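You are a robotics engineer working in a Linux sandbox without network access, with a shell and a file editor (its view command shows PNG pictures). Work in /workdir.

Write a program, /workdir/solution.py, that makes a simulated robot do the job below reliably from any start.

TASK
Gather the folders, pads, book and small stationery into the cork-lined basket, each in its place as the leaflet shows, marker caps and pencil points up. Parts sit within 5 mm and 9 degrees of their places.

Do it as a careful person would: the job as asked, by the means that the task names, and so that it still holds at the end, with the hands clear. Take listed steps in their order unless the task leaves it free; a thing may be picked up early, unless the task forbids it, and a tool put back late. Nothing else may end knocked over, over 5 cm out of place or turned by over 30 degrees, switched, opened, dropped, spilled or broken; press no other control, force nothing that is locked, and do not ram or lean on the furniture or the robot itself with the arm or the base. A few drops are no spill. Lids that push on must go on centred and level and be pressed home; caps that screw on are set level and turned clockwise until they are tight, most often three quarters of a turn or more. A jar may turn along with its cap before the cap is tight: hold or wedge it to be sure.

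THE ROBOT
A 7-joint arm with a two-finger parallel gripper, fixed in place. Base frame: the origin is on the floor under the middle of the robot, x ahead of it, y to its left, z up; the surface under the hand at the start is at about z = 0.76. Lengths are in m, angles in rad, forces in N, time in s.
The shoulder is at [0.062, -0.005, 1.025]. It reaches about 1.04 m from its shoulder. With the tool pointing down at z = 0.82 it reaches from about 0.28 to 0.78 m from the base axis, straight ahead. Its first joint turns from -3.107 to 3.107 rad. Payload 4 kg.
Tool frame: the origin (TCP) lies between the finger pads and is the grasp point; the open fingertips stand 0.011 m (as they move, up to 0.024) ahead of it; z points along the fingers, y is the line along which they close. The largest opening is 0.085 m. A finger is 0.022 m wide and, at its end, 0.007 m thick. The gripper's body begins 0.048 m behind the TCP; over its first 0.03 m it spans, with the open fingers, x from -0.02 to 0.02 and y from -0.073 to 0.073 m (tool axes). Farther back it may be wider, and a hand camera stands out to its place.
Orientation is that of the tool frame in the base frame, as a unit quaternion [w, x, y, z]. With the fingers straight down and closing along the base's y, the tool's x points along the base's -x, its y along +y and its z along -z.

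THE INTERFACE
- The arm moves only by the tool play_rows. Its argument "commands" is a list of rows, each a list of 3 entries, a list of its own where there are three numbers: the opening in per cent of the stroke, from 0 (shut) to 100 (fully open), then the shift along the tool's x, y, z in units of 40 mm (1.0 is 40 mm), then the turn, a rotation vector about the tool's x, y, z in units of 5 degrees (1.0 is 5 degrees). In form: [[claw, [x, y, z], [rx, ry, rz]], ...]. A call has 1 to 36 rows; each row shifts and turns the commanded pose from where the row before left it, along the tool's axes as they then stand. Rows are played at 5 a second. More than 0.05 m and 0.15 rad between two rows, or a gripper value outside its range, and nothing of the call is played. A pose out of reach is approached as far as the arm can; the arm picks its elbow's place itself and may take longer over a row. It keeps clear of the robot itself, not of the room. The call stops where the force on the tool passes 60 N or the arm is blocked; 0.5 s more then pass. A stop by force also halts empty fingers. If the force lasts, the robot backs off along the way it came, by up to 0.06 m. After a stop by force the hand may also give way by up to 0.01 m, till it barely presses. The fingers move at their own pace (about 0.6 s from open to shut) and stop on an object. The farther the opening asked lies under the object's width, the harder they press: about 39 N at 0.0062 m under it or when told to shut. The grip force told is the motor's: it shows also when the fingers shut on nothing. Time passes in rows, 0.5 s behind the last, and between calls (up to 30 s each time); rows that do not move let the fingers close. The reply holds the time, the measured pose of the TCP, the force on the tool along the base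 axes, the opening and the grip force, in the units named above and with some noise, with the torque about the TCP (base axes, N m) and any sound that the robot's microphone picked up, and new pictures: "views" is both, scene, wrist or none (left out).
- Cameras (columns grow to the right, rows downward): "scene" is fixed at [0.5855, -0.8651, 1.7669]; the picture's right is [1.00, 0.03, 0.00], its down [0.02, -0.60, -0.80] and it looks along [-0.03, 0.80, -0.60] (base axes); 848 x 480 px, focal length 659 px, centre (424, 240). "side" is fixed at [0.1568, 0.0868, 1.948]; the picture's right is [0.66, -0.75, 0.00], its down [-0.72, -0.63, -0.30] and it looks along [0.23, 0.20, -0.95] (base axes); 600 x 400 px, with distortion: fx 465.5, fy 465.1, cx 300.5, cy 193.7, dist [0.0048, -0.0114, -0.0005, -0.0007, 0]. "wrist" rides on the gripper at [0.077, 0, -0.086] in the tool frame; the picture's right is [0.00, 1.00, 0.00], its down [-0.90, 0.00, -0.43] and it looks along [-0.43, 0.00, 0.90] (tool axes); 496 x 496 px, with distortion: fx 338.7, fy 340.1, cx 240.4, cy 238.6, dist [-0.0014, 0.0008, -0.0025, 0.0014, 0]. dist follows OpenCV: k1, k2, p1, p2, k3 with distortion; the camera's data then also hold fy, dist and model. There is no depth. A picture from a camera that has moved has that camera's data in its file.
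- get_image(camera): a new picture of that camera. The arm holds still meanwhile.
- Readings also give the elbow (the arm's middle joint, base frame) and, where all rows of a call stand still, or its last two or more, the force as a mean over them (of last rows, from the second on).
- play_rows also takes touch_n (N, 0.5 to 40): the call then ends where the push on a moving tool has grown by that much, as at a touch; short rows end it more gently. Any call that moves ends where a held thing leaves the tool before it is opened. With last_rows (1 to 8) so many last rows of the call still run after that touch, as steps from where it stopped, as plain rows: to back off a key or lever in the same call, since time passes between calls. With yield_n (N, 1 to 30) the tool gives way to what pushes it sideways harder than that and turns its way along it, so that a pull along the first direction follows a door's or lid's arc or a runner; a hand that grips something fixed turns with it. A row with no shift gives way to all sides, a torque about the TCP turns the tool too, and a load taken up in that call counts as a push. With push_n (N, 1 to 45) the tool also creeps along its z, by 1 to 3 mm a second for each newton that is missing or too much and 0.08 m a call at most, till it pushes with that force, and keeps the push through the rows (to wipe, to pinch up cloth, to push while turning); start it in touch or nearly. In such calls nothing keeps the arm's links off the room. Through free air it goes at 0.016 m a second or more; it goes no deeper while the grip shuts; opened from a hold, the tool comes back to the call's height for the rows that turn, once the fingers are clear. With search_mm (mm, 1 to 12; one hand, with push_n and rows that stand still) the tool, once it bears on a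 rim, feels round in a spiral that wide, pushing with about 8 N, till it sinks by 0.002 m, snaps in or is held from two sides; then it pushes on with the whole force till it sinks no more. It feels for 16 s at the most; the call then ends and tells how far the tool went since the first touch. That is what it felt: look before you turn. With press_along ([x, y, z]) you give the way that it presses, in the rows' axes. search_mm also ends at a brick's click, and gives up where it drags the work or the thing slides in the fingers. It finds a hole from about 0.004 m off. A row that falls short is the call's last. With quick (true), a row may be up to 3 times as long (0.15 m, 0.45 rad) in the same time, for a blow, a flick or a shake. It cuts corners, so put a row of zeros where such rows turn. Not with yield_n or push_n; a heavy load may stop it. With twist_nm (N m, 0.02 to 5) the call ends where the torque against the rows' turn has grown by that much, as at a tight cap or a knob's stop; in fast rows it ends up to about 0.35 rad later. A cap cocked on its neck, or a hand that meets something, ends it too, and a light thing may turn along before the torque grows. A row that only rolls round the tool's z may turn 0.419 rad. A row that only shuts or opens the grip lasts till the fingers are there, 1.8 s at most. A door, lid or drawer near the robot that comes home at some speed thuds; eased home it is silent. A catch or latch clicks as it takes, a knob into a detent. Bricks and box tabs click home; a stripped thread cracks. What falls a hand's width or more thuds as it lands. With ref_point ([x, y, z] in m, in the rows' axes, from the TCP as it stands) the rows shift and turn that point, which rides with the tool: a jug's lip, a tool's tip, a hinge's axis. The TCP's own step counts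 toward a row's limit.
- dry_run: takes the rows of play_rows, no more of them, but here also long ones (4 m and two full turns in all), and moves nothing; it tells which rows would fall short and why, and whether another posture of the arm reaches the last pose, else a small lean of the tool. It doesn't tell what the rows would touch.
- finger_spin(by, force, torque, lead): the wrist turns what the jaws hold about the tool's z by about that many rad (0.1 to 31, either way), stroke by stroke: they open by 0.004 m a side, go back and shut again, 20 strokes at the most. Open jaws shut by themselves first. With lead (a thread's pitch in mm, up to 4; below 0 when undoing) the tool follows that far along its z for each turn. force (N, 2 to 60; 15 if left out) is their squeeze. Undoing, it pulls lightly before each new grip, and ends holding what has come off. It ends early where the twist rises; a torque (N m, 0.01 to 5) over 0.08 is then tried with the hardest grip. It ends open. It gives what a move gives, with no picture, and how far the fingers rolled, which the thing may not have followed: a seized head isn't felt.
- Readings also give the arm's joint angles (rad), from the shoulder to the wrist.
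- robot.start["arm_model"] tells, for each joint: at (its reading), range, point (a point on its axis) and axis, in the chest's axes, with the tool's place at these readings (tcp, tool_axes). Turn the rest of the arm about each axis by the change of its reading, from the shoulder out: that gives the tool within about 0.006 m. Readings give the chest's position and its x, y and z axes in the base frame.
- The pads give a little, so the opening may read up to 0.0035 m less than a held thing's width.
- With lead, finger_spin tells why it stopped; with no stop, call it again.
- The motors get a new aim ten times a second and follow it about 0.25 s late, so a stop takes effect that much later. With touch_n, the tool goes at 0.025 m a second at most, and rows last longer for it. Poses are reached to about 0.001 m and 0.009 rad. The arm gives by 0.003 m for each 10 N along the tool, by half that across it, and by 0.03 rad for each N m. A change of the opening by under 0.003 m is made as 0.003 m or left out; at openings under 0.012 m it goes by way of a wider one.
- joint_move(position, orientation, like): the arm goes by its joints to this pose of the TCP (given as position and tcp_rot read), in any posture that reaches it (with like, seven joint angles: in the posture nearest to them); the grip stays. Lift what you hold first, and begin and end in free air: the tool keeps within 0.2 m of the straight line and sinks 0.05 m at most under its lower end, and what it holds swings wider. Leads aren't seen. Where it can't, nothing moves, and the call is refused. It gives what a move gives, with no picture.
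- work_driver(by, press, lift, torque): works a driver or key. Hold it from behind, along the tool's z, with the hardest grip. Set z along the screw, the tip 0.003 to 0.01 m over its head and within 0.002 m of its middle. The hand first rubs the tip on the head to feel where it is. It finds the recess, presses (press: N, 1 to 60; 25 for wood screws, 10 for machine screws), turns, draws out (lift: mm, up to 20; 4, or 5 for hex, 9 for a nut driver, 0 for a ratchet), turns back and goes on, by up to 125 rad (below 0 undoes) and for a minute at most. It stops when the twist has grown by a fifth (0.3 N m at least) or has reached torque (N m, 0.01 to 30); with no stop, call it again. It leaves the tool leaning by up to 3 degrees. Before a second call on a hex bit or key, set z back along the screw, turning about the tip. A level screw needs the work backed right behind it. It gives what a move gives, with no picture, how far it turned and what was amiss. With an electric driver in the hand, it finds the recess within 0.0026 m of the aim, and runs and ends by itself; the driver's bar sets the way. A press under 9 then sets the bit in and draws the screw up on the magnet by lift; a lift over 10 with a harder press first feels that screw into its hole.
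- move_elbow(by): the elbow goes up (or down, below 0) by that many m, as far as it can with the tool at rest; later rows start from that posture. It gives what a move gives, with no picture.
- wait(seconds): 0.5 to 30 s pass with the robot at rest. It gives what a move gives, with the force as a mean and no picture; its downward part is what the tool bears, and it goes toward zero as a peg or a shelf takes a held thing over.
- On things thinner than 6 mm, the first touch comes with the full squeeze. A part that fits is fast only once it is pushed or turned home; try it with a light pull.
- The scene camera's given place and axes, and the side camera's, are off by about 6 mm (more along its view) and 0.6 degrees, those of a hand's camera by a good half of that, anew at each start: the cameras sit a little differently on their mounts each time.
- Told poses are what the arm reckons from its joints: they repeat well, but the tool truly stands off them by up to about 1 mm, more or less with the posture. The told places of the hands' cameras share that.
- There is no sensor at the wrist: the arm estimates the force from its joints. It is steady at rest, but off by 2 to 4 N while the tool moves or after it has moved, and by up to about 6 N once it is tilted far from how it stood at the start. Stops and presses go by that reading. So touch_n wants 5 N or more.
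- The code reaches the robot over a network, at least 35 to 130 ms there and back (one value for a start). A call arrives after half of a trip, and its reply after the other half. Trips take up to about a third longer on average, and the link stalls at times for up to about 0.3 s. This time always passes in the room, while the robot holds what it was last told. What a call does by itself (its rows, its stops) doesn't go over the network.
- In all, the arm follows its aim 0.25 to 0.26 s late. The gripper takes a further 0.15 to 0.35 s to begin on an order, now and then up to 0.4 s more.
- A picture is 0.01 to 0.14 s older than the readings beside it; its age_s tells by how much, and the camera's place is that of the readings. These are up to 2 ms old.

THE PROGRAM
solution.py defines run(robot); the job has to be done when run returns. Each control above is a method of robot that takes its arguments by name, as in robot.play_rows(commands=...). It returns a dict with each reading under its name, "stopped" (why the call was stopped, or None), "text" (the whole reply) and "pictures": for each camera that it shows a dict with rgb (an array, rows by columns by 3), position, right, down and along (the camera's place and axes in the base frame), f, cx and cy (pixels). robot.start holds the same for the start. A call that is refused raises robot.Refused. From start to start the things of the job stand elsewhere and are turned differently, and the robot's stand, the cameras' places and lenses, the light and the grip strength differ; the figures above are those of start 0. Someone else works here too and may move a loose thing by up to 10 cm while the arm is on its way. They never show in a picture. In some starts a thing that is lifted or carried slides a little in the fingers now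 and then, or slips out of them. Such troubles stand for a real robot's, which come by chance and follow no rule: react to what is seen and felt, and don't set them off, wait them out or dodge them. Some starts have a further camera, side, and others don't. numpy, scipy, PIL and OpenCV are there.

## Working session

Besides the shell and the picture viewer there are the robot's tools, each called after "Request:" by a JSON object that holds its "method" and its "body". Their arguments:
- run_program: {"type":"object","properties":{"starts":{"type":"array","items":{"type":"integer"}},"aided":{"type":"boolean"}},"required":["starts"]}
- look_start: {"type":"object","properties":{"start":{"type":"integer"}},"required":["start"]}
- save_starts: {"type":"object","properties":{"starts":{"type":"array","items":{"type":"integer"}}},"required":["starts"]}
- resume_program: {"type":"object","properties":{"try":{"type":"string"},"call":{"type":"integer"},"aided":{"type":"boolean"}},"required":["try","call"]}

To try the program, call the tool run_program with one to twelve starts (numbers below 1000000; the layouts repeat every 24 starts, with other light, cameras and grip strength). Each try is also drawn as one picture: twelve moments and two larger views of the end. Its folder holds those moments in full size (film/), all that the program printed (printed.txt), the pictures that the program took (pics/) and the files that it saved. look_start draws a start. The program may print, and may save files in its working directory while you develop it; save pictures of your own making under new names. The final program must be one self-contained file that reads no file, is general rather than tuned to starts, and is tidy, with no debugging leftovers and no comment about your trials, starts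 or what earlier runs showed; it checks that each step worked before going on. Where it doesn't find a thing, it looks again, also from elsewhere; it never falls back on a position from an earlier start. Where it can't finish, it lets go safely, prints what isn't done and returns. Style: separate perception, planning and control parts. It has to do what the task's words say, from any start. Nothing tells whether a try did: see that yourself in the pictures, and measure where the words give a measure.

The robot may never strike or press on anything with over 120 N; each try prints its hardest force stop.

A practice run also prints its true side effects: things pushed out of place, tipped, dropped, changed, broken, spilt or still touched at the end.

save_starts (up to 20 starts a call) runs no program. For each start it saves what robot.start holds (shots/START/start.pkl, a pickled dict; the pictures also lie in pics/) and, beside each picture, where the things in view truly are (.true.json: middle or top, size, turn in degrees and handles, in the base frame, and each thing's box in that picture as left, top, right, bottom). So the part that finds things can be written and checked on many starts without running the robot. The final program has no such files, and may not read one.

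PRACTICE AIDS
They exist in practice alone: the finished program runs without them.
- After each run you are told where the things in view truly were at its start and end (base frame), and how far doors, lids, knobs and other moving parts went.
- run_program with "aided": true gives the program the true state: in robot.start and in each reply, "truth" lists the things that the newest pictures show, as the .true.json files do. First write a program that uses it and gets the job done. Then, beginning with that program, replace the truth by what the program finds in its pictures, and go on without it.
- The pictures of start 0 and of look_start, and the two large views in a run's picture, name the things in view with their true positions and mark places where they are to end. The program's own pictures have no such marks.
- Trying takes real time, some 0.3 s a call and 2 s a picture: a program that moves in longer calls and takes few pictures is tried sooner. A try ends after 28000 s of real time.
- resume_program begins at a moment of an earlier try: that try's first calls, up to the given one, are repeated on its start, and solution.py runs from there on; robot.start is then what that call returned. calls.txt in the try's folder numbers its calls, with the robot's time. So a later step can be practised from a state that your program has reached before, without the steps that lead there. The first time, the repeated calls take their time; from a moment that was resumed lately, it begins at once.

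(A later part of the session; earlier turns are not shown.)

```bash
cd /workdir && ls && wc -l dev/src/*.py && ls runs | tail -30
```

```text
dev
pics
runs
shots
solution.py
start0
  175 dev/src/a_geometry.py
  150 dev/src/b_robot.py
  164 dev/src/c1_shapes.py
  147 dev/src/c2_things.py
   69 dev/src/d1_views.py
  153 dev/src/d2_fits.py
  187 dev/src/d3_scene.py
  259 dev/src/e_planning.py
  113 dev/src/f_control.py
  299 dev/src/g_job.py
 1716 total
002_start1
003_start4
004_start4
005_start4
006_start0
006_start1
006_start10
006_start3
006_start5
006_start8
007_start0
008_start0
009_start0
009_start1
009_start2
009_start4
010_start1
010_start10
010_start2
010_start3
010_start4
010_start5
010_start6
010_start7
010_start8
010_start9
```

```bash
cd /workdir && cat dev/src/g_job.py
```

```text
class Pilot:
    """Takes the hand about the scene along planned ways, and takes the pictures."""

    def __init__(self, arm, planner):
        self.arm, self.planner = arm, planner
        self.mount, self.gains = np.eye(4), (1, 1, 1)
        self.load = self.hold = None  # the part in the hand, and its pose in the tool frame

    def look(self):
        view = View(self.arm.picture(), self.arm.opening, self.mount, self.gains)
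        self.arm.aim = view.tool
        return view

    def ways(self, goal):
        return self.planner.routes(self.arm.aim, self.arm.joints, goal, self.arm.opening, self.load, self.hold)

    def go_over(self, goal):
        """Goes to where the way down to a pose begins."""
        for tried in range(4):
            way = next(itertools.islice(self.ways(goal), tried, None), None)
            if way is None:
                break
            try:
                self.arm.glide([way[0]])
                for target, joints in way[1]:
                    self.arm.swing(target, joints)
                return
            except OutOfReach as trouble:
                trace("reach", why=trouble)  #DEV
                continue
        raise Trouble("there is no free way")

    def lower(self, goal):
        if self.arm.feel([(goal, 0.02)], 1.5 * TOUCH):
            raise Trouble("the way down was not free")

    def go(self, goal):
        self.go_over(goal)
        self.lower(goal)

    def view_of(self, target, distance, heading=None, tilt=0):
        """A view of a point, as a list that is empty if the arm finds no place to look from."""
        for tool in itertools.islice(self.planner.outlooks(target, distance, heading, tilt), 6):
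            if any(self.ways(tool)):
                self.go(tool)
                return [self.look()]
        return []


# ======================================================================================
# The job
# ======================================================================================

SURVEY = [(-0.38, 0.02), (-0.12, -0.18), (0.17, -0.18), (0.44, -0.15), (0.38, 0.1)]  # in the basket's frame
WIDER_SURVEY = [(-0.35, -0.2), (0.6, -0.05), (0.3, -0.3), (-0.45, 0.2), (0.05, 0.25), (0.0, -0.3)]


class Scout:
    """Goes looking for things and notes them in the scene."""

    def __init__(self, pilot, scene):
        self.pilot, self.scene = pilot, scene

    def find_basket(self):
        for azimuth in np.array([20, -20, 55, 0, 40, -50, 85]) * DEG:
            centre = rot(Z * azimuth) @ X * 0.55 + Z * CORK_TOP
            views = self.pilot.view_of(centre, 0.5)
            found = search_basket(self.scene, views, centre, 0.25) if views else None
            if found and found.holds(0.75, 200) and self.calibrate(views, found.frame):
                return
        raise Trouble("the basket was not found")

    def calibrate(self, views, basket):
        """Learns the camera's mount and colour cast from views round the basket."""
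        middle = basket[:3, 3]
        azimuth = np.arctan2(middle[1], middle[0])
        for roll in np.array([-90, 0, 90]) * DEG:
            self.pilot.go(pose((*middle[:2], TABLE + 0.31), rot(Z * (azimuth + roll)) @ TOOL_DOWN))
            views.append(self.pilot.look())
        views += self.pilot.view_of(middle, 0.4, azimuth + np.pi, 35)
        mount, found = calibrate(views, basket)
        trace("calibrate", mount=np.r_[mount[:3, 3], rotvec(mount)] * 1000, fit=found)  #DEV
        if found.holds(0.75):
            self.pilot.mount, self.pilot.gains = mount, colour_gains(views, found.frame)
            self.scene.at["basket"] = found.frame
        return found.holds(0.75)

    def survey(self):
        basket, views = self.scene.at["basket"], []
        for spots in [SURVEY] + [[spot] for spot in WIDER_SURVEY]:
            for spot in spots:
                views += self.pilot.view_of(carry(basket, (*spot, 0)), 0.45)
            if self.find_things(views):
                break

    def find_things(self, views):
        """Searches the views for whatever is not known yet; tells whether all is known now."""
        scene, basket = self.scene, self.scene.at["basket"]
        for fixture, parts, side in (("rack", RACKED, -0.36), ("pen rest", PENS, 0.34)):
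            if fixture not in scene.at:
                centre, yaws = carry(basket, X * side), yaw_of(basket) + np.arange(30, 151, 2) * DEG
                found = search_holder(fixture, parts, facing(views, centre), centre, 0.25, yaws)
                trace(fixture, fit=found)  #DEV
                if found.holds(0.4):
                    scene.at[fixture] = found.frame
                    scene.at.update({part: found.frame @ part.home for part in parts})
        if "leaflet" not in scene.at:
            found = search_leaflet(views, carry(basket, (0.35, 0.2, 0)), 0.25, yaw_of(basket) + np.arange(-50, 51, 3) * DEG)
            trace("leaflet", fit=found)  #DEV
            if found.holds(0.7):
                scene.at["leaflet"] = found.frame
        for part in STEPS:
            if part.kind == "small" and part not in scene.at:
                found = search_part(scene, part, views, carry(basket, (0.1, -0.1, 0)), 0.55)
                trace(part.name, fit=found)  #DEV
                if found.holds(0.4, 40):
                    scene.at[part] = found.frame
        return len(scene.at) == len(STEPS) + len(FIXTURES)

    def find_again(self, part, centre):
        """Looks for a part, and for what it stands in, round where it was last known."""
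        scene, views = self.scene, []
        holder = scene.holder(part)
        for aside in ((0, 0, 0), (0.07, 0.07, 0), (-0.07, -0.07, 0), (0.1, -0.1, 0), (-0.1, 0.1, 0)):
            views += self.pilot.view_of(centre + aside, 0.38)
            if holder:
                parts = [other for other in STEPS if scene.holder(other) == holder]
                yaws = yaw_of(scene.at[holder]) + np.arange(-50, 51, 2) * DEG
                found = search_holder(holder, parts, views, scene.at[holder][:3, 3], 0.15, yaws)
            else:
                found = search_part(scene, part, views, centre, 0.2)
            trace(part.name, fit=found, was=scene.at.get(holder or part))  #DEV
            if found.holds(0.45, 50):
                scene.move(holder or part, found.frame)
                return
        raise Trouble("it was not found")

    def find_basket_again(self):
        scene, views = self.scene, []
        for aside in ((0, -0.05, 0), (0.1, -0.05, 0), (-0.1, -0.05, 0)):
            basket = scene.at["basket"]
            views += self.pilot.view_of(carry(basket, aside), 0.5)
            found = search_basket(scene, views, basket[:3, 3], 0.15, yaw_of(basket) + np.arange(-50, 51, 2) * DEG)
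            trace("basket", fit=found, was=basket)  #DEV
            if found.holds(0.75, 150):
                scene.move("basket", found.frame)
                return
        raise Trouble("the basket was not found again")


class Job:
    ATTEMPTS = 4

    def __init__(self, robot):
        self.arm, self.scene = Arm(robot), Scene()
        self.planner = Planner(self.arm.kinematics, self.scene)
        self.pilot = Pilot(self.arm, self.planner)
        self.scout = Scout(self.pilot, self.scene)

    def run(self):
        self.arm.glide([shifted(self.arm.aim, Z * max(0.01, TABLE + 0.39 - self.arm.aim[2, 3]))])
        self.scout.find_basket()
        self.scout.survey()
        self.planner.surveyed = True
        for part in STEPS:
            try:
                self.stow(part)
            except Trouble as trouble:
                print(f"{part.name}: {trouble}")
                if self.pilot.load:
                    return
        self.pilot.view_of(self.scene.at["basket"][:3, 3], 0.5)
        trace("==== end", job=self)  #DEV

    def stow(self, part):
        for _ in range(self.ATTEMPTS):
            trace("==== " + part.name, job=self)  #DEV
            try:
                if self.pilot.load is None:
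                    plan = self.approach(part)
                    self.take(part, plan)
                self.bring(part, plan)
                self.insert(part, plan)
                self.let_go(part, plan)
                return
            except Trouble as trouble:
                trace("TROUBLE", why=trouble)  #DEV
                self.arm.picture("scene")  #DEV
                self.recover(part)
        raise Trouble("it went wrong too often")

    def recover(self, part):
        if self.pilot.load and self.arm.opening > 3 * MM:
            self.arm.glide([shifted(self.arm.aim, Z * 0.02)])
            self.scout.find_basket_again()
            return
        if self.pilot.load:
            self.scene.at[part] = upright(*self.arm.tool[:2, 3], TABLE, 0)
            self.pilot.load = self.pilot.hold = None
            self.arm.set_opening(0.04)
            self.pilot.look()  #DEV
        if part not in self.scene.at:
            raise Trouble("it was not found")
        self.scout.find_again(part, carry(self.scene.at[part], Z * part.size[2] / 2))

    def choose(self, part):
        """The best plan for a part for which there are free ways."""
        for plan in itertools.islice(self.planner.plans(part) if part in self.scene.at else [], 40):
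            stand_off = self.scene.at[part] @ plan.take @ pose(-Z * STAND_OFF)
            if any(self.pilot.ways(stand_off)) and self.planner.can_deliver(part, plan):
                return plan, stand_off
        raise Trouble("there is no way to take it")

    def approach(self, part):
        """Brings the open hand before a part and makes sure of where the part is."""
        plan, stand_off = self.choose(part)
        trace("plan", cost=plan.cost, short=(plan.release[2, 3] + part.depth) * 1000, lean=np.degrees(np.arccos(plan.release[2, 2])))  #DEV
        self.pilot.go_over(stand_off)
        self.arm.set_opening(plan.grasp.wide)
        self.pilot.lower(stand_off)
        found = track_part(self.scene, part, [self.pilot.look()])
        trace("track", fit=found, was=self.scene.at[part])  #DEV
        if not found.holds(0.35):
            raise Trouble("it is not where it was")
        self.scene.at[part] = found.frame
        return plan

    def take(self, part, plan):
        tool = self.scene.at[part] @ plan.take
        self.arm.glide([tool @ pose(-Z * 0.05)])
        if self.arm.feel([(tool @ pose(-Z * 0.03), 0.01), (tool, 0.003)], TOUCH):
            self.arm.glide([tool @ pose(-Z * STAND_OFF)])
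            raise Trouble("the fingers met something")
        self.arm.set_opening(0)
        trace("grip", width=self.arm.opening * 1000, want=plan.grasp.width * 1000, force=self.arm.force)  #DEV
        if abs(self.arm.opening - plan.grasp.width) > 4.5 * MM:
            self.arm.set_opening(plan.grasp.wide)
            self.arm.glide([tool @ pose(-Z * STAND_OFF)])
            raise Trouble("the fingers did not close on it")
        self.pilot.load, self.pilot.hold = part, inverse(plan.grasp.tool)
        self.pilot.look()  #DEV
        del self.scene.at[part]
        self.arm.glide([shifted(tool, Z * plan.lift)], Arm.GENTLE)

    def over_seat(self, plan):
        """The tool's pose with the held part over its pocket."""
        end = self.scene.at["basket"] @ plan.release
        return shifted(end, Z * (self.scene.at["basket"][2, 3] + HOVER - end[2, 3])) @ inverse(self.pilot.hold)

    def bring(self, part, plan):
        self.pilot.go(self.over_seat(plan))
        for _ in range(3):
            view, hold = self.pilot.look(), self.pilot.hold
            basket = track_basket(self.scene, view, [body.at(view.tool @ hold).grown(MM) for body in part.bodies])
            trace("basket", fit=basket, was=self.scene.at["basket"])  #DEV
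            if basket.count >= 100:
                if not basket.holds(0.6):
                    raise Trouble("the basket is not where it was")
                self.scene.move("basket", basket.frame)
            goal = self.over_seat(plan)
            distance, angle = gap(goal @ hold, view.tool @ hold)
            self.arm.glide([goal], Arm.GENTLE)
            if distance < 3 * MM and angle < 2 * DEG:
                break

    def insert(self, part, plan):
        basket = self.scene.at["basket"]
        for offset in np.array([(0, 0), (0, 1), (0, -1), (2, 0), (-2, 0), (0, 2), (0, -2)]) * 1.3 * MM:
            aside = basket[:3, :2] @ offset
            over = shifted(self.over_seat(plan), aside)
            end = shifted(basket @ plan.release @ inverse(self.pilot.hold), aside + Z * 0.3 * MM)
            mouth = shifted(over, -Z * min(HOVER + 3 * MM, over[2, 3] - end[2, 3]))
            stopped = self.arm.feel([(shifted(over, -Z * (HOVER - 4 * MM)), 4 * MM), (mouth, MM), (end, 2 * MM)], TOUCH)
            sunk = basket[2, 3] - (self.arm.tool @ self.pilot.hold)[2, 3]
            trace("insert", offset=offset * 1000, sunk=sunk * 1000, force=self.arm.force, stopped=bool(stopped))  #DEV
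            if not stopped or sunk > 6 * MM:
                return
            self.arm.glide([shifted(self.arm.aim, Z * 6 * MM)], Arm.GENTLE)
        raise Trouble("it does not go into its pocket")

    def let_go(self, part, plan):
        self.arm.set_opening(plan.grasp.ajar)
        self.pilot.load = self.pilot.hold = None
        self.scene.at[part] = self.scene.seat(part)
        self.scene.placed.add(part)
        self.arm.glide([self.arm.aim @ pose(-Z * RETREAT)], Arm.GENTLE)
        view = self.pilot.look()
        found = fit_shape(part.shape, self.scene.at[part], [view], (0.002, 0.002, 0.01, 0.04, 0.02, 0.03), self.scene.hiders([part, "basket"]) + [FIXTURES["basket"][0].at(self.scene.at["basket"])], (14, 7, 3, 2))
        trace("seated", fit=found, was=self.scene.at[part])  #DEV


def run(robot):
    robot = Recorder(robot)  #DEV
    try:
        Job(robot).run()
    except Trouble as trouble:
        print(f"Not done: {trouble}.")
    finally:  #DEV
        robot.save()  #DEV
```

```bash
cd /workdir && cat dev/src/e_planning.py
```

```text
# ======================================================================================
# Planning
# ======================================================================================

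ROOM = [
    Box.spanning((-1, 2), (-2, 2), (0, TABLE), "table"),
    Box.spanning((-0.02, 0.14), (-0.08, 0.08), (0, 1.12), "robot"),
    *MAST,
]
UNSEEN = Box.spanning((-1, 2), (-2, 2), (0, TABLE + 0.27), "unseen")  # as high as the tallest thing of the job
SUPPORTS = ("table", "cork", "rim", "rack", "pen rest", "rail")
STAND_OFF = 0.075  # from where the last look is taken before a grasp
HOVER = 0.012  # of a part's foot over the cork
RETREAT = 0.055
BERTH = 0.018  # kept round the hand and its load while the arm swings


@dataclass
class Grasp:
    tool: np.ndarray  # in the part's frame
    width: float
    cost: float

    @property
    def wide(self):
        return min(self.width + 0.014, FULL_OPENING)

    @property
    def ajar(self):
        return max(self.width + 0.006, 0.013)


def make_grasp(tip, approach, camera_side, width, cost):
    """The grasp with the fingertips at a point, pointing one way, with the camera towards the given side."""
    across = unit(camera_side - approach * (approach @ camera_side))
    axes = np.array([across, np.cross(approach, across), approach]).T
    return Grasp(pose(tip - approach * fingertip(width), axes), width, cost)


def tipped(towards, degrees, start=-Z):
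    return start * np.cos(degrees * DEG) + towards * np.sin(degrees * DEG)


def grasps(part):
    """The ways to hold a part."""
    width, thickness, height = part.size
    found = []
    if part.kind == "flat":  # by the top edge, with a top corner in the camera's sight
        for side, tilt, bite in itertools.product((1, -1), range(-40, 41, 10), (0.024, 0.018, 0.013)):
            approach = tipped(side * X, tilt)
            tip = np.array([side * max(0, width / 2 - 0.066), 0, height]) + bite * approach
            cost = abs(tilt - 5) / 15 + (0.024 - bite) * 150 + (side < 0)
            found.append(make_grasp(tip, approach, side * X, thickness, cost))
    elif part.kind == "pack":  # by the blister's sides, in front of the card
        for side, tilt in itertools.product((-1, 1), range(20, 61, 5)):
            tip = Y * (0.005 - 0.011 * np.cos(tilt * DEG)) + Z * (part.depth + 0.003 + 0.011 * np.sin(tilt * DEG))
            cost = abs(tilt - 30) / 15 + (side > 0)
            found.append(make_grasp(tip, tipped(Y, tilt), side * Y, part.bodies[1].size[0], cost))
    elif part.kind == "pen":  # across, with the camera over the end that goes up
        for tilt, (along, cost) in itertools.product(range(0, 36, 5), ((0.02, 0), (0.059, 2))):
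            approach = tipped(-Z, tilt, X)
            tip = Z * (height / 2 + along) + approach * 7.5 * MM
            found.append(make_grasp(tip, approach, Z, thickness, cost + abs(tilt - 25) / 10))
    else:  # from above, across its thickness or, if that fits, along its width
        ways = [(X, thickness, 0)] + ([(Y, width, 4)] if thickness < width < FULL_OPENING - 0.012 else [])
        for (axis, span, cost), side in itertools.product(ways, (1, -1) if part.turns == 1 else (1,)):
            for tilt, bite in itertools.product(range(-30, 31, 10), (0.025, 0.02, 0.016, 0.013)):
                approach = tipped(side * axis, tilt)
                tip = Z * (height - bite / 2) + approach * bite / 2
                if bite >= 0.02 or not cost:
                    found.append(make_grasp(tip, approach, side * axis, span, cost + abs(tilt) / 15 + (0.025 - bite) * 200))
    return sorted(found, key=lambda grasp: grasp.cost)


def spins(part):
    """The turns about its z that leave a part looking the same."""
    return [turn(Z * angle) for angle in np.linspace(0, 2 * np.pi, part.turns or 24, endpoint=False)]


def takes(part, frame, grasp):
    """Where the tool may be, in the part's frame, to get that grasp, with the costs.

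    The hand may lean sideways a little on a loose part: the part then turns to lie flat between the pads.
    """
    if not part.turns and frame[2, 2] < 0.9:
        down = frame[:3, :3].T @ -Z
        rolls = np.array([0, 10, -10, 20, -20]) * DEG
        return [(abs(roll) * 6, turn(Z * (np.arctan2(down[1], down[0]) + roll)) @ grasp.tool) for roll in rolls]
    contact = pose(Z * (fingertip(grasp.width) - 5 * MM))
    rolls = np.array([0, 7, -7, 14, -14] if part.kind == "small" and part.turns else [0]) * DEG
    return [(abs(roll) * 20, spin @ grasp.tool @ contact @ turn(X * roll) @ inverse(contact))
            for roll in rolls for spin in spins(part)]


def releases(part):
    """Poses in the basket at which a part may be let go, with their costs: seated, a little short, or leaning."""
    found = []
    for short in np.array([0, 2, 4, 6, 9, 12, 15, 18]) * MM:
        if part.depth - short >= (0.005 if part.kind == "small" else 0.02):
            found.append((short * 200, pose(Z * short)))
    if part.turns == 1 and part.kind != "flat":
        for lean, sunk in itertools.product(np.arange(4, 25, 2) * DEG, np.array([16, 13, 10, 8, 6.5, 5, 4]) * MM):
            fits = part.size[1] * np.cos(lean) + sunk * np.tan(lean) < part.mouth[3] - 2 * MM
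            if fits and part.depth / 3 < sunk < part.depth:
                foot = Y * sunk * np.tan(lean) / 2 + Z * (part.depth - sunk + part.size[1] / 2 * np.sin(lean))
                found.append((lean / DEG / 6 + (part.depth - sunk) * 300, pose(foot, rot(X * lean))))
    return sorted(((cost, part.seat @ end @ spin) for cost, end in found for spin in spins(part)), key=lambda o: o[0])


def cheapest(options, extra_cost, bound=np.inf):
    """The best of (cost, option) pairs in rising order, once each one's extra cost is added."""
    best = (bound, None)
    for cost, option in options:
        if cost >= best[0]:
            break
        best = min(best, (cost + extra_cost(option), option), key=lambda pair: pair[0])
    return best


@dataclass
class Plan:
    grasp: Grasp
    take: np.ndarray  # the tool's pose in the part's frame before the fingers close
    release: np.ndarray  # the part's pose in the basket when it is let go
    lift: float
    cost: float


class Planner:
    """Chooses grasps and ways that keep the arm, the hand and its load clear of everything known."""

    def __init__(self, kinematics, scene):
        self.kinematics, self.scene = kinematics, scene
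        self.surveyed = False

    def obstacles(self, without=(), supports=True):
        boxes = ROOM + self.scene.boxes(without) + ([] if self.surveyed else [UNSEEN])
        return Boxes([box for box in boxes if supports or box.name not in SUPPORTS])

    def follow(self, poses, joints):
        """The joint angles at the end of a path of poses, or None if it leaves the arm's reach."""
        for tool in poses:
            joints = self.kinematics.solve(tool, joints) if joints is not None else None
        return joints

    def station_cost(self, tools, hand, obstacles):
        """What it costs to go through these poses, for narrow gaps and a strained arm; infinite if impossible."""
        room = Boxes.WIDE
        for tool in tools:
            room = min(room, hand.gap_to(obstacles, tool))
            if room < 0.5 * MM:
                return np.inf
        joints = self.kinematics.posture(tools[0])
        strain = 0
        for tool in tools:
            joints = self.follow([tool], joints)
            if joints is None:
                return np.inf
            room = min(room, self.kinematics.clearance(joints, obstacles) - 0.01)
            strain = max(strain, self.kinematics.strain(joints))
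        return np.inf if room < 0.5 * MM else strain + 8 * max(0, 1 - room / (5 * MM)) ** 2

    def plans(self, part):
        """Ways to take a part from where it is to its seat, the best first."""
        obstacles = self.obstacles(without=[part])
        here, basket = self.scene.at[part], self.scene.at["basket"]
        lift = {"rack": 0.045, "basket": part.depth + HOVER}.get(self.scene.holder(part), 0.03)
        ends, found = releases(part), []
        for grasp in grasps(part):
            found.sort(key=lambda plan: plan.cost)
            while found and found[0].cost <= grasp.cost:
                yield found.pop(0)
            if Boxes(hand_boxes(grasp.width)[12:]).gap_to(Boxes(part.bodies), grasp.tool) < 3 * MM:
                continue
            wide, ajar = Boxes(hand_boxes(grasp.wide)), Boxes(hand_boxes(grasp.ajar))
            first, take = cheapest(takes(part, here, grasp),
                                   lambda tool: self.station_cost(self.taking(here @ tool, lift), wide, obstacles))
            if take is not None:
                last, end = cheapest(ends, lambda end: self.station_cost(
                    self.leaving(basket @ end @ grasp.tool, part.depth + HOVER), ajar, obstacles))
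                if end is not None:
                    found.append(Plan(grasp, take, end, lift, grasp.cost + first + last))
        yield from sorted(found, key=lambda plan: plan.cost)

    def can_deliver(self, part, plan):
        lifted = shifted(self.scene.at[part] @ plan.take, Z * plan.lift)
        over = shifted(self.scene.at["basket"] @ plan.release @ plan.grasp.tool, Z * (part.depth + HOVER))
        joints = self.kinematics.posture(lifted)
        return joints is not None and any(self.routes(lifted, joints, over, plan.grasp.width, part, inverse(plan.grasp.tool)))

    @staticmethod
    def taking(tool, lift):
        backs = [tool @ pose(-Z * back) for back in (0, 0.02, 0.045, STAND_OFF)]
        return backs + [shifted(tool, Z * lift / 2), shifted(tool, Z * lift)]

    @staticmethod
    def leaving(tool, rise):
        backs = [tool @ pose(-Z * back) for back in (0, 0.02, RETREAT)]
        return backs + [shifted(tool, Z * rise / 2), shifted(tool, Z * rise)]

    def routes(self, start, joints, goal, opening, part=None, hold=None):
        """Ways to a pose, the lowest first: straight up, across by the joints, straight down.

        Each is the pose at which to leave off rising and the (pose, joints) stages of the way across.
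        """
        goal_joints = self.kinematics.posture(goal)
        if goal_joints is None:
            return
        moving = Boxes(hand_boxes(opening) + ([body.at(hold) for body in part.bodies] if part else []))
        obstacles = self.obstacles(without=[part])
        for height in TABLE + np.array([0, 0.09, 0.13, 0.18, 0.22, 0.245, 0.265, 0.3, 0.36]):
            ends = [list(itertools.islice(self.raised(*end, height, moving, obstacles), 2))
                    for end in ((start, joints), (goal, goal_joints))]
            for (top, first), (over, last) in itertools.product(*ends):
                count = int(np.abs(last - first).max() / 0.04) + 2
                if all(self.is_free(q, moving, obstacles) for q in np.linspace(first, last, count)):
                    stages = np.linspace(first, last, int(np.abs(last - first)[:6].max() / 0.8) + 2)[1:-1]
                    yield top, [(self.kinematics.forward(q), q) for q in stages] + [(over, last)]
                    break

    def is_free(self, joints, moving, obstacles):
        return (moving.gap_to(obstacles, self.kinematics.forward(joints)) > BERTH
                and self.kinematics.clearance(joints, obstacles) > BERTH and np.isfinite(self.kinematics.strain(joints)))

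    def raised(self, tool, joints, height, moving, obstacles):
        """Poses and joints after rising till all is above a height; drawn in or out, or tipped, where need be."""
        if moving.lowest(tool) >= height:
            yield tool, joints
            return
        least = min(moving.gap_to(obstacles, tool) - 0.5 * MM, 3 * MM)
        inwards = unit((self.kinematics.shoulder - tool[:3, 3]) * [1, 1, 0])
        edgewise = unit(np.cross(tool[:3, 1], Z))
        edgewise *= np.sign(edgewise @ inwards)
        reaches = (0.05, 0.1, 0.15, 0.22, 0.3) if self.kinematics.stretch(tool) > 0.45 else (-0.06, -0.12)
        pulls = [0 * Z] + [way * reach for reach in reaches for way in (inwards, edgewise)]
        for tip, pull in itertools.product(np.array([0, 12, 24]) * DEG, pulls):
            top = pose(tool[:3, 3] + pull, rot(np.cross(Z, edgewise) * tip) @ tool[:3, :3])
            top = shifted(top, Z * (height - moving.lowest(top)))
            if self.kinematics.stretch(top) < max(0.72, self.kinematics.stretch(tool)):
                path = subdivide(tool, top, 0.02, 0.1)
                if moving.gap_to(obstacles, top) > BERTH and all(moving.gap_to(obstacles, step) > least for step in path):
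                    last = self.follow(path, joints)
                    if last is not None:
                        yield top, last

    def outlooks(self, target, distance, heading=None, tilt=0):
        """Tool poses from which the camera looks at a point, the nearest to what was asked first."""
        heading = np.arctan2(target[1], target[0]) if heading is None else heading
        options = itertools.product((1, 1.2, 0.85, 1.45), (0, -12, 12, -25, -38), (0, 30, -30, 70, -70))
        hand, obstacles = Boxes(hand_boxes(FULL_OPENING)), self.obstacles()
        for scale, more, aside in sorted(options, key=lambda o: abs(o[0] - 1) * 4 + abs(o[1]) / 15 + abs(o[2]) / 40):
            side = rot(Z * (heading + aside * DEG)) @ X
            along, right = tipped(-side, tilt + more), np.cross(side, Z)
            camera = pose(target - along * distance * scale, np.array([right, np.cross(along, right), along]).T)
            tool = camera @ inverse(CAMERA_MOUNT)
            if hand.gap_to(obstacles, tool) > 0.02 and self.kinematics.posture(tool) is not None:
                yield tool
```

```bash
cd /workdir && cat dev/src/a_geometry.py dev/src/b_robot.py dev/src/f_control.py
```

```text
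"""Fills the cork-lined basket with the stationery, step by step as its leaflet shows.

Parts: geometry helpers, what is known of the things, perception, planning, control, the job.
Poses are 4x4 matrices in the base frame; lengths are in metres, angles in radians.
"""
import itertools
from dataclasses import dataclass, field

import cv2
import numpy as np
from scipy.optimize import least_squares
from scipy.spatial import ConvexHull
from scipy.spatial.transform import Rotation

# ======================================================================================
# Geometry
# ======================================================================================

MM = 0.001
DEG = np.pi / 180
X, Y, Z = np.eye(3)


def unit(v):
    v = np.asarray(v, float)
    return v / np.maximum(np.linalg.norm(v, axis=-1, keepdims=True), 1e-12)


def rot(vector):
    """Rotation matrix of a rotation vector."""
    return cv2.Rodrigues(np.asarray(vector, float).reshape(3, 1))[0]


def rotvec(matrix):
    return Rotation.from_matrix(matrix[:3, :3]).as_rotvec()


def pose(position=(0, 0, 0), rotation=None):
    out = np.eye(4)
    out[:3, 3] = position
    if rotation is not None:
        out[:3, :3] = rotation
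    return out


def turn(vector):
    return pose(rotation=rot(vector))


def upright(x, y, z, yaw):
    return pose((x, y, z), rot(Z * yaw))


def twist(six):
    """Pose of a shift and a rotation vector."""
    return pose(six[:3], rot(six[3:6]))


def inverse(frame):
    return pose(-frame[:3, :3].T @ frame[:3, 3], frame[:3, :3].T)


def carry(frame, points):
    return np.asarray(points, float) @ frame[:3, :3].T + frame[:3, 3]


def shifted(frame, by):
    """The pose moved by a vector given in the base frame."""
    return pose(by) @ frame


def yaw_of(frame):
    return np.arctan2(frame[1, 0], frame[0, 0])


def wrap(angle):
    return (angle + np.pi) % (2 * np.pi) - np.pi


def gap(a, b):
    """Distance and angle between two poses."""
    return np.linalg.norm(a[:3, 3] - b[:3, 3]), np.linalg.norm(rotvec(a[:3, :3].T @ b[:3, :3]))


def between(a, b, share):
    step = rotvec(a[:3, :3].T @ b[:3, :3])
    return pose(a[:3, 3] + share * (b[:3, 3] - a[:3, 3]), a[:3, :3] @ rot(share * step))


def subdivide(a, b, length, angle):
    """Poses after a, up to b, no farther apart than the given length and angle."""
    distance, rotation = gap(a, b)
    count = max(1, int(np.ceil(max(distance / length, rotation / angle) - 1e-9)))
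    return [between(a, b, (k + 1) / count) for k in range(count)]


def box_corners(size, centre=(0, 0, 0)):
    return np.array(list(itertools.product((-0.5, 0.5), repeat=3))) * size + centre


@dataclass
class Box:
    frame: np.ndarray
    size: np.ndarray
    name: str = ""

    @staticmethod
    def spanning(x, y, z, name=""):
        """The box between the given limits along the three axes."""
        limits = np.sort(np.array([x, y, z], float), axis=1)
        return Box(pose(limits.mean(1)), limits[:, 1] - limits[:, 0], name)

    @staticmethod
    def bar(a, b, width, thickness, name=""):
        """A bar from a to b with its ends drawn out; the width lies along x where it can."""
        a, b = np.asarray(a, float), np.asarray(b, float)
        along = unit(b - a)
        across = unit(np.cross(along, X if abs(along[0]) < 0.9 else Y))
        axes = np.array([np.cross(across, along), across, along]).T
        return Box(pose((a + b) / 2, axes), np.array([width, thickness, np.linalg.norm(b - a) + thickness]), name)

    def at(self, frame):
        return Box(frame @ self.frame, self.size, self.name)

    def grown(self, by):
        return Box(self.frame, self.size + 2 * np.asarray(by), self.name)

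    def corners(self):
        return carry(self.frame, box_corners(self.size))

    def blocks(self, eye, points):
        """Which of the points the box hides from the eye."""
        back = inverse(self.frame)
        start = carry(back, eye)
        way = carry(back, points) - start
        way[np.abs(way) < 1e-12] = 1e-12
        a, b = (-self.size / 2 - start) / way, (self.size / 2 - start) / way
        enter, leave = np.minimum(a, b).max(-1), np.maximum(a, b).min(-1)
        return (enter < leave) & (enter < 1) & (leave > 0)


class Boxes:
    """Many boxes at once."""

    WIDE = 0.03  # wider gaps all read as this

    def __init__(self, boxes):
        self.frames = np.array([box.frame for box in boxes]).reshape(-1, 4, 4)
        self.halves = np.array([box.size for box in boxes]).reshape(-1, 3) / 2

    def lowest(self, frame):
        frames = frame @ self.frames
        return np.min(frames[:, 2, 3] - np.sum(np.abs(frames[:, 2, :3]) * self.halves, axis=1))

    def distances(self, points):
        """From each point to each box."""
        local = np.einsum("nmi,mij->nmj", points[:, None] - self.frames[:, :3, 3], self.frames[:, :3, :3])
        return np.linalg.norm(np.maximum(np.abs(local) - self.halves, 0), axis=2)

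    def gap_to(self, others, frame=np.eye(4)):
        """The narrowest gap between these boxes, put at a pose, and the others; overlaps are negative."""
        frames = frame @ self.frames
        i, j = np.nonzero(others.distances(frames[:, :3, 3]) - np.linalg.norm(self.halves, axis=1)[:, None] < self.WIDE)
        if not len(i):
            return self.WIDE
        mine, theirs = frames[i, :3, :3], others.frames[j, :3, :3]
        my_axes, their_axes = mine.transpose(0, 2, 1), theirs.transpose(0, 2, 1)
        crossed = np.cross(my_axes[:, :, None], their_axes[:, None, :]).reshape(-1, 9, 3)
        axes = unit(np.concatenate([my_axes, their_axes, crossed], axis=1))
        apart = np.abs(axes @ (frames[i, :3, 3:] - others.frames[j, :3, 3:]))
        apart -= np.abs(axes @ mine) @ self.halves[i][:, :, None] + np.abs(axes @ theirs) @ others.halves[j][:, :, None]
        apart[np.linalg.norm(axes, axis=2) < 0.5] = -np.inf
        return min(apart.max(1).min(), self.WIDE)


# ======================================================================================
# The robot's shape and kinematics
# ======================================================================================

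FULL_OPENING = 0.0853
CAMERA_MOUNT = pose((0.077, 0, -0.086), rot(Y * -25.46 * DEG) @ rot(Z * 90 * DEG))
TOOL_DOWN = np.diag([1.0, -1.0, -1.0])  # fingers down, the camera towards +x
MAST = [
    Box.spanning((-0.092, -0.028), (0.128, 0.192), (0.7, 1.55), "mast"),
    Box.spanning((-0.13, 0.04), (0.06, 0.26), (1.52, 1.72), "head"),
]


def fingertip(opening):
    """How far the fingertips stand ahead of the TCP; they swing on links."""
    return np.sqrt(0.0575**2 - (opening / 2 - 0.0057) ** 2) - 0.033


def hand_boxes(opening):
    """The gripper, its cameras and the wrist, in the tool frame."""
    tip, half = fingertip(opening), opening / 2
    swing = np.arcsin(0.037 / 0.0575) - np.arcsin((half - 0.0057) / 0.0575) - 0.12
    boxes = []
    for side in (-1, 1):
        knuckle = np.array([0, side * (half + 0.0255), tip - 0.051])
        crank = np.array([0, side * (0.0306 + 0.0317 * np.cos(swing)), -0.0835 + 0.0317 * np.sin(swing)])
        root = np.array([0, side * (half + 0.0075), tip - 0.0445])
        boxes += [
            Box.spanning((-0.011, 0.011), (side * half, side * (half + 0.0075)), (tip - 0.038, tip), "pad"),
            Box.bar((0, side * (half + 0.005), tip - 0.024), root + Y * side * 0.002, 0.022, 0.01, "finger"),
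            Box.bar((0, side * (half + 0.009), tip - 0.031), knuckle, 0.027, 0.011, "finger"),
            Box.bar(knuckle, crank, 0.027, 0.013, "finger"),
            Box.bar((0, side * 0.0306, -0.0835), crank, 0.02, 0.014, "finger"),
            Box.bar((0, side * 0.0132, -0.0775), root, 0.039, 0.012, "finger"),
        ]
    return boxes + [
        Box.spanning((-0.031, 0.031), (-0.0425, 0.0425), (-0.11, -0.0635), "palm"),
        Box.spanning((-0.058, -0.03), (-0.021, 0.021), (-0.125, -0.075), "plug"),
        Box.spanning((0.062, 0.105), (-0.016, 0.016), (-0.122, -0.079), "camera"),
        Box.spanning((0.03, 0.07), (-0.008, 0.008), (-0.135, -0.098), "camera"),
        Box.spanning((0.03, 0.084), (-0.05, 0.05), (-0.175, -0.136), "camera"),
        Box.spanning((-0.04, 0.04), (-0.04, 0.04), (-0.22, -0.1), "wrist"),
        Box.spanning((-0.05, 0.05), (-0.05, 0.05), (-0.355, -0.22), "wrist"),
    ]


class Kinematics:
    """The arm as turns about its joints' axes; the spare freedom keeps the elbow up."""

    LIMIT_MARGIN = 0.06
    LINK_RADIUS = 0.055
    MAST_MARGIN = 0.03
    STRAIGHTEST_ELBOW = 0.2
    HAND_LENGTH = 0.31

    def __init__(self, start):
        model = start["arm_model"]
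        chest = pose(start["chest position"], np.array(start["chest axes"]).T)
        self.zero = np.array(model["at"])
        self.axes = unit(model["axis"]) @ chest[:3, :3].T
        self.points = carry(chest, model["point"])
        self.tool = chest @ pose(model["tcp"], Rotation.from_matrix(np.array(model["tool_axes"]).T).as_matrix())
        self.low, self.high = (np.array(model["range"]) + [self.LIMIT_MARGIN, -self.LIMIT_MARGIN]).T
        self.low[3] = self.STRAIGHTEST_ELBOW
        self.shoulder = self.points[1]
        self.mast = Boxes(MAST)

    def chain(self, joints):
        """The tool's pose, and a point on each joint's axis with that axis."""
        rotation, shift = np.eye(3), np.zeros(3)
        points, axes = np.empty((7, 3)), np.empty((7, 3))
        for k, change in enumerate(joints - self.zero):
            points[k], axes[k] = rotation @ self.points[k] + shift, rotation @ self.axes[k]
            rotation = rotation @ rot(self.axes[k] * change)
            shift = points[k] - rotation @ self.points[k]
        return pose(shift, rotation) @ self.tool, points, axes

    def forward(self, joints):
        return self.chain(joints)[0]

    def _wrist(self, tool):
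        return tool[:3, 3] - self.HAND_LENGTH * tool[:3, 2] - self.shoulder

    def stretch(self, tool):
        """How far the wrist is from the shoulder."""
        return np.linalg.norm(self._wrist(tool))

    def posture(self, target):
        """Joint angles for a pose with the elbow up, or else swung a little aside; None if out of reach."""
        if not 0.2 < self.stretch(target) < 0.74:
            return None
        found = []
        for swivel in (0, 0.45, -0.45, 0.9, -0.9):
            joints = self._converge(target, self._first_guess(target, swivel))
            if joints is not None:
                joints[6] = wrap(joints[6])
                found.append((self.strain(joints), tuple(joints)))
                if min(found)[0] < 0.5:
                    break
        return np.array(min(found)[1]) if found and np.isfinite(min(found)[0]) else None

    def strain(self, joints):
        """A cost that grows towards the joints' limits and towards the robot's mast."""
        room = np.minimum(joints - self.low, self.high - joints) / 0.25
        room = np.r_[room, (self.clearance(joints, self.mast) - self.MAST_MARGIN) / 0.02]
        return np.inf if room.min() < 0 else np.sum(np.maximum(0, 1 - room)) * 3 + abs(joints[2])

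    def solve(self, target, seed):
        """Joint angles for a pose near to the seed; None if out of reach."""
        joints = self._converge(target, np.array(seed, float))
        return joints if joints is not None and np.isfinite(self.strain(joints)) else None

    def _converge(self, target, joints):
        for _ in range(40):
            tool, points, axes = self.chain(joints)
            spin = cv2.Rodrigues(target[:3, :3] @ tool[:3, :3].T)[0].ravel()
            error = np.r_[target[:3, 3] - tool[:3, 3], 0.3 * spin]
            if np.abs(error).max() < 2e-4:
                return joints
            jacobian = np.vstack([np.cross(axes, tool[:3, 3] - points).T, 0.3 * axes.T])
            jacobian[:, 2] = 0
            step = jacobian.T @ np.linalg.solve(jacobian @ jacobian.T + 1e-4 * np.eye(6), error)
            joints = joints + step * min(1, 0.5 / np.abs(step).max())
        return None

    def _first_guess(self, target, swivel):
        """Puts the wrist in its place, then turns its three joints, the first of them as little as can be."""
        wrist = self._wrist(target)
        joints = np.array([np.arctan2(wrist[1], wrist[0]), 0.4, swivel, 1.5, 0, 0, 0])
        for _ in range(8):
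            _, points, axes = self.chain(joints)
            jacobian = np.cross(axes, points[5] - points).T[:, [0, 1, 3]]
            step = np.linalg.lstsq(jacobian, self.shoulder + wrist - points[5], rcond=1e-3)[0]
            joints[[0, 1, 3]] += np.clip(step, -0.5, 0.5)
        tool, _, axes = self.chain(joints)
        frame = np.array([np.cross(axes[5], axes[4]), axes[5], axes[4]]).T
        change = frame.T @ target[:3, :3] @ tool[:3, :3].T @ frame
        first, bend, last = Rotation.from_matrix(change).as_euler("ZYZ")
        if abs(first) > np.pi / 2:
            first, bend, last = wrap(first + np.pi), -bend, wrap(last + np.pi)
        joints[4:] = first, bend, last * np.sign(axes[6] @ axes[4])
        return joints

    def clearance(self, joints, obstacles):
        """The gap between obstacles and the links from the middle of the upper arm to the wrist."""
        shoulder, elbow, wrist = self.chain(joints)[1][[1, 3, 5]]
        links = np.vstack([np.linspace((shoulder + elbow) / 2, elbow, 5), np.linspace(elbow, wrist, 8)])
        return obstacles.distances(links).min() - self.LINK_RADIUS


# ======================================================================================
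# Control
# ======================================================================================


TOUCH = 8.0  # newtons


class Trouble(Exception):
    """A step did not go as planned."""


class OutOfReach(Trouble):
    """The arm could not get to a pose."""


class Arm:
    """Moves the tool along poses and keeps the latest readings."""

    ROWS_A_CALL = 36
    ROW_SHIFT, ROW_TURN = 0.04, 5 * DEG
    BRISK, STEADY, GENTLE = (0.04, 0.12), (0.025, 0.075), (0.008, 0.03)  # length and angle of a row

    def __init__(self, robot):
        self.robot = robot
        self.kinematics = Kinematics(robot.start)
        self.reading = robot.start
        self.aim = self.tool
        self.claw = 100.0

    @property
    def tool(self):
        w, x, y, z = self.reading["tcp_rot"]
        return pose(self.reading["position"], Rotation.from_quat([x, y, z, w]).as_matrix())

    @property
    def joints(self):
        return np.array(self.reading["joint angles"])

    @property
    def opening(self):
        return self.reading["grip_width"]

    @property
    def force(self):
        return np.array(self.reading["wrist_force"])

    def play(self, poses, rest=0, **options):
        """Plays one call's worth of poses. Returns why the arm stopped early, or None."""
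        rows, last = [], self.aim
        for following in list(poses) + [poses[-1] if len(poses) else self.aim] * rest:
            step = inverse(last) @ following
            rows.append([self.claw, (step[:3, 3] / self.ROW_SHIFT).tolist(), (rotvec(step) / self.ROW_TURN).tolist()])
            last = following
        self.reading = self.robot.play_rows(commands=rows, **options)
        self.aim = self.tool if self.reading["stopped"] else last
        return self.reading["stopped"]

    def glide(self, path, pace=STEADY):
        """Follows a path through free air, easing in and out."""
        path = [self.aim] + list(path)
        if len(path) == 2 and max(np.divide(gap(*path), pace)) < 0.01:
            return
        spans = [max(np.divide(gap(a, b), pace)) for a, b in zip(path, path[1:])]
        marks = np.r_[0, np.cumsum(spans)]
        calls = max(1, int(np.ceil(marks[-1] / (self.ROWS_A_CALL - 4))))
        share = marks[-1] / calls
        count = int(np.ceil(share)) + 2
        speeds = np.minimum(np.minimum(np.arange(count) + 1, count - np.arange(count)) / 3, 1)
        for call in range(calls):
            poses = []
            for mark in share * (call + np.cumsum(speeds) / speeds.sum()):
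                k = min(np.searchsorted(marks, mark, side="right") - 1, len(spans) - 1)
                poses.append(between(path[k], path[k + 1], min(1, (mark - marks[k]) / max(spans[k], 1e-9))))
            stopped = self.play(poses, rest=1)
            distance, angle = gap(self.tool, self.aim)
            if stopped:
                raise Trouble(f"the arm was stopped ({stopped})")
            if distance > 6 * MM or angle > 2 * DEG:
                self.aim = self.tool
                raise OutOfReach("the arm fell short of its path")

    def feel(self, legs, touch):
        """Follows (pose, row length) legs until the tool meets something. Returns why it stopped early, or None."""
        poses = []
        for end, length in legs:
            poses += subdivide(poses[-1] if poses else self.aim, end, length, self.GENTLE[1])
        for first in range(0, len(poses), self.ROWS_A_CALL - 1):
            if self.play(poses[first:first + self.ROWS_A_CALL - 1], rest=1, touch_n=touch):
                break
        return self.reading["stopped"]

    def swing(self, target, joints):
        """Goes to a pose by the joints, in the posture nearest to the given one."""
        x, y, z, w = Rotation.from_matrix(target[:3, :3]).as_quat()
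        try:
            self.reading = self.robot.joint_move(
                position=target[:3, 3].tolist(), orientation=[w, x, y, z], like=np.asarray(joints).tolist()
            )
        except self.robot.Refused as refusal:
            raise OutOfReach(f"the arm refused a joint move ({refusal})") from refusal
        self.aim = self.tool if self.reading["stopped"] else target
        if self.reading["stopped"]:
            raise Trouble(f"the arm was stopped ({self.reading['stopped']})")

    def set_opening(self, opening):
        self.claw = float(np.clip(100 * opening / FULL_OPENING, 0, 100))
        self.play([], rest=2)

    def picture(self, camera="wrist"):
        return self.robot.get_image(camera=camera)["pictures"][camera]
```

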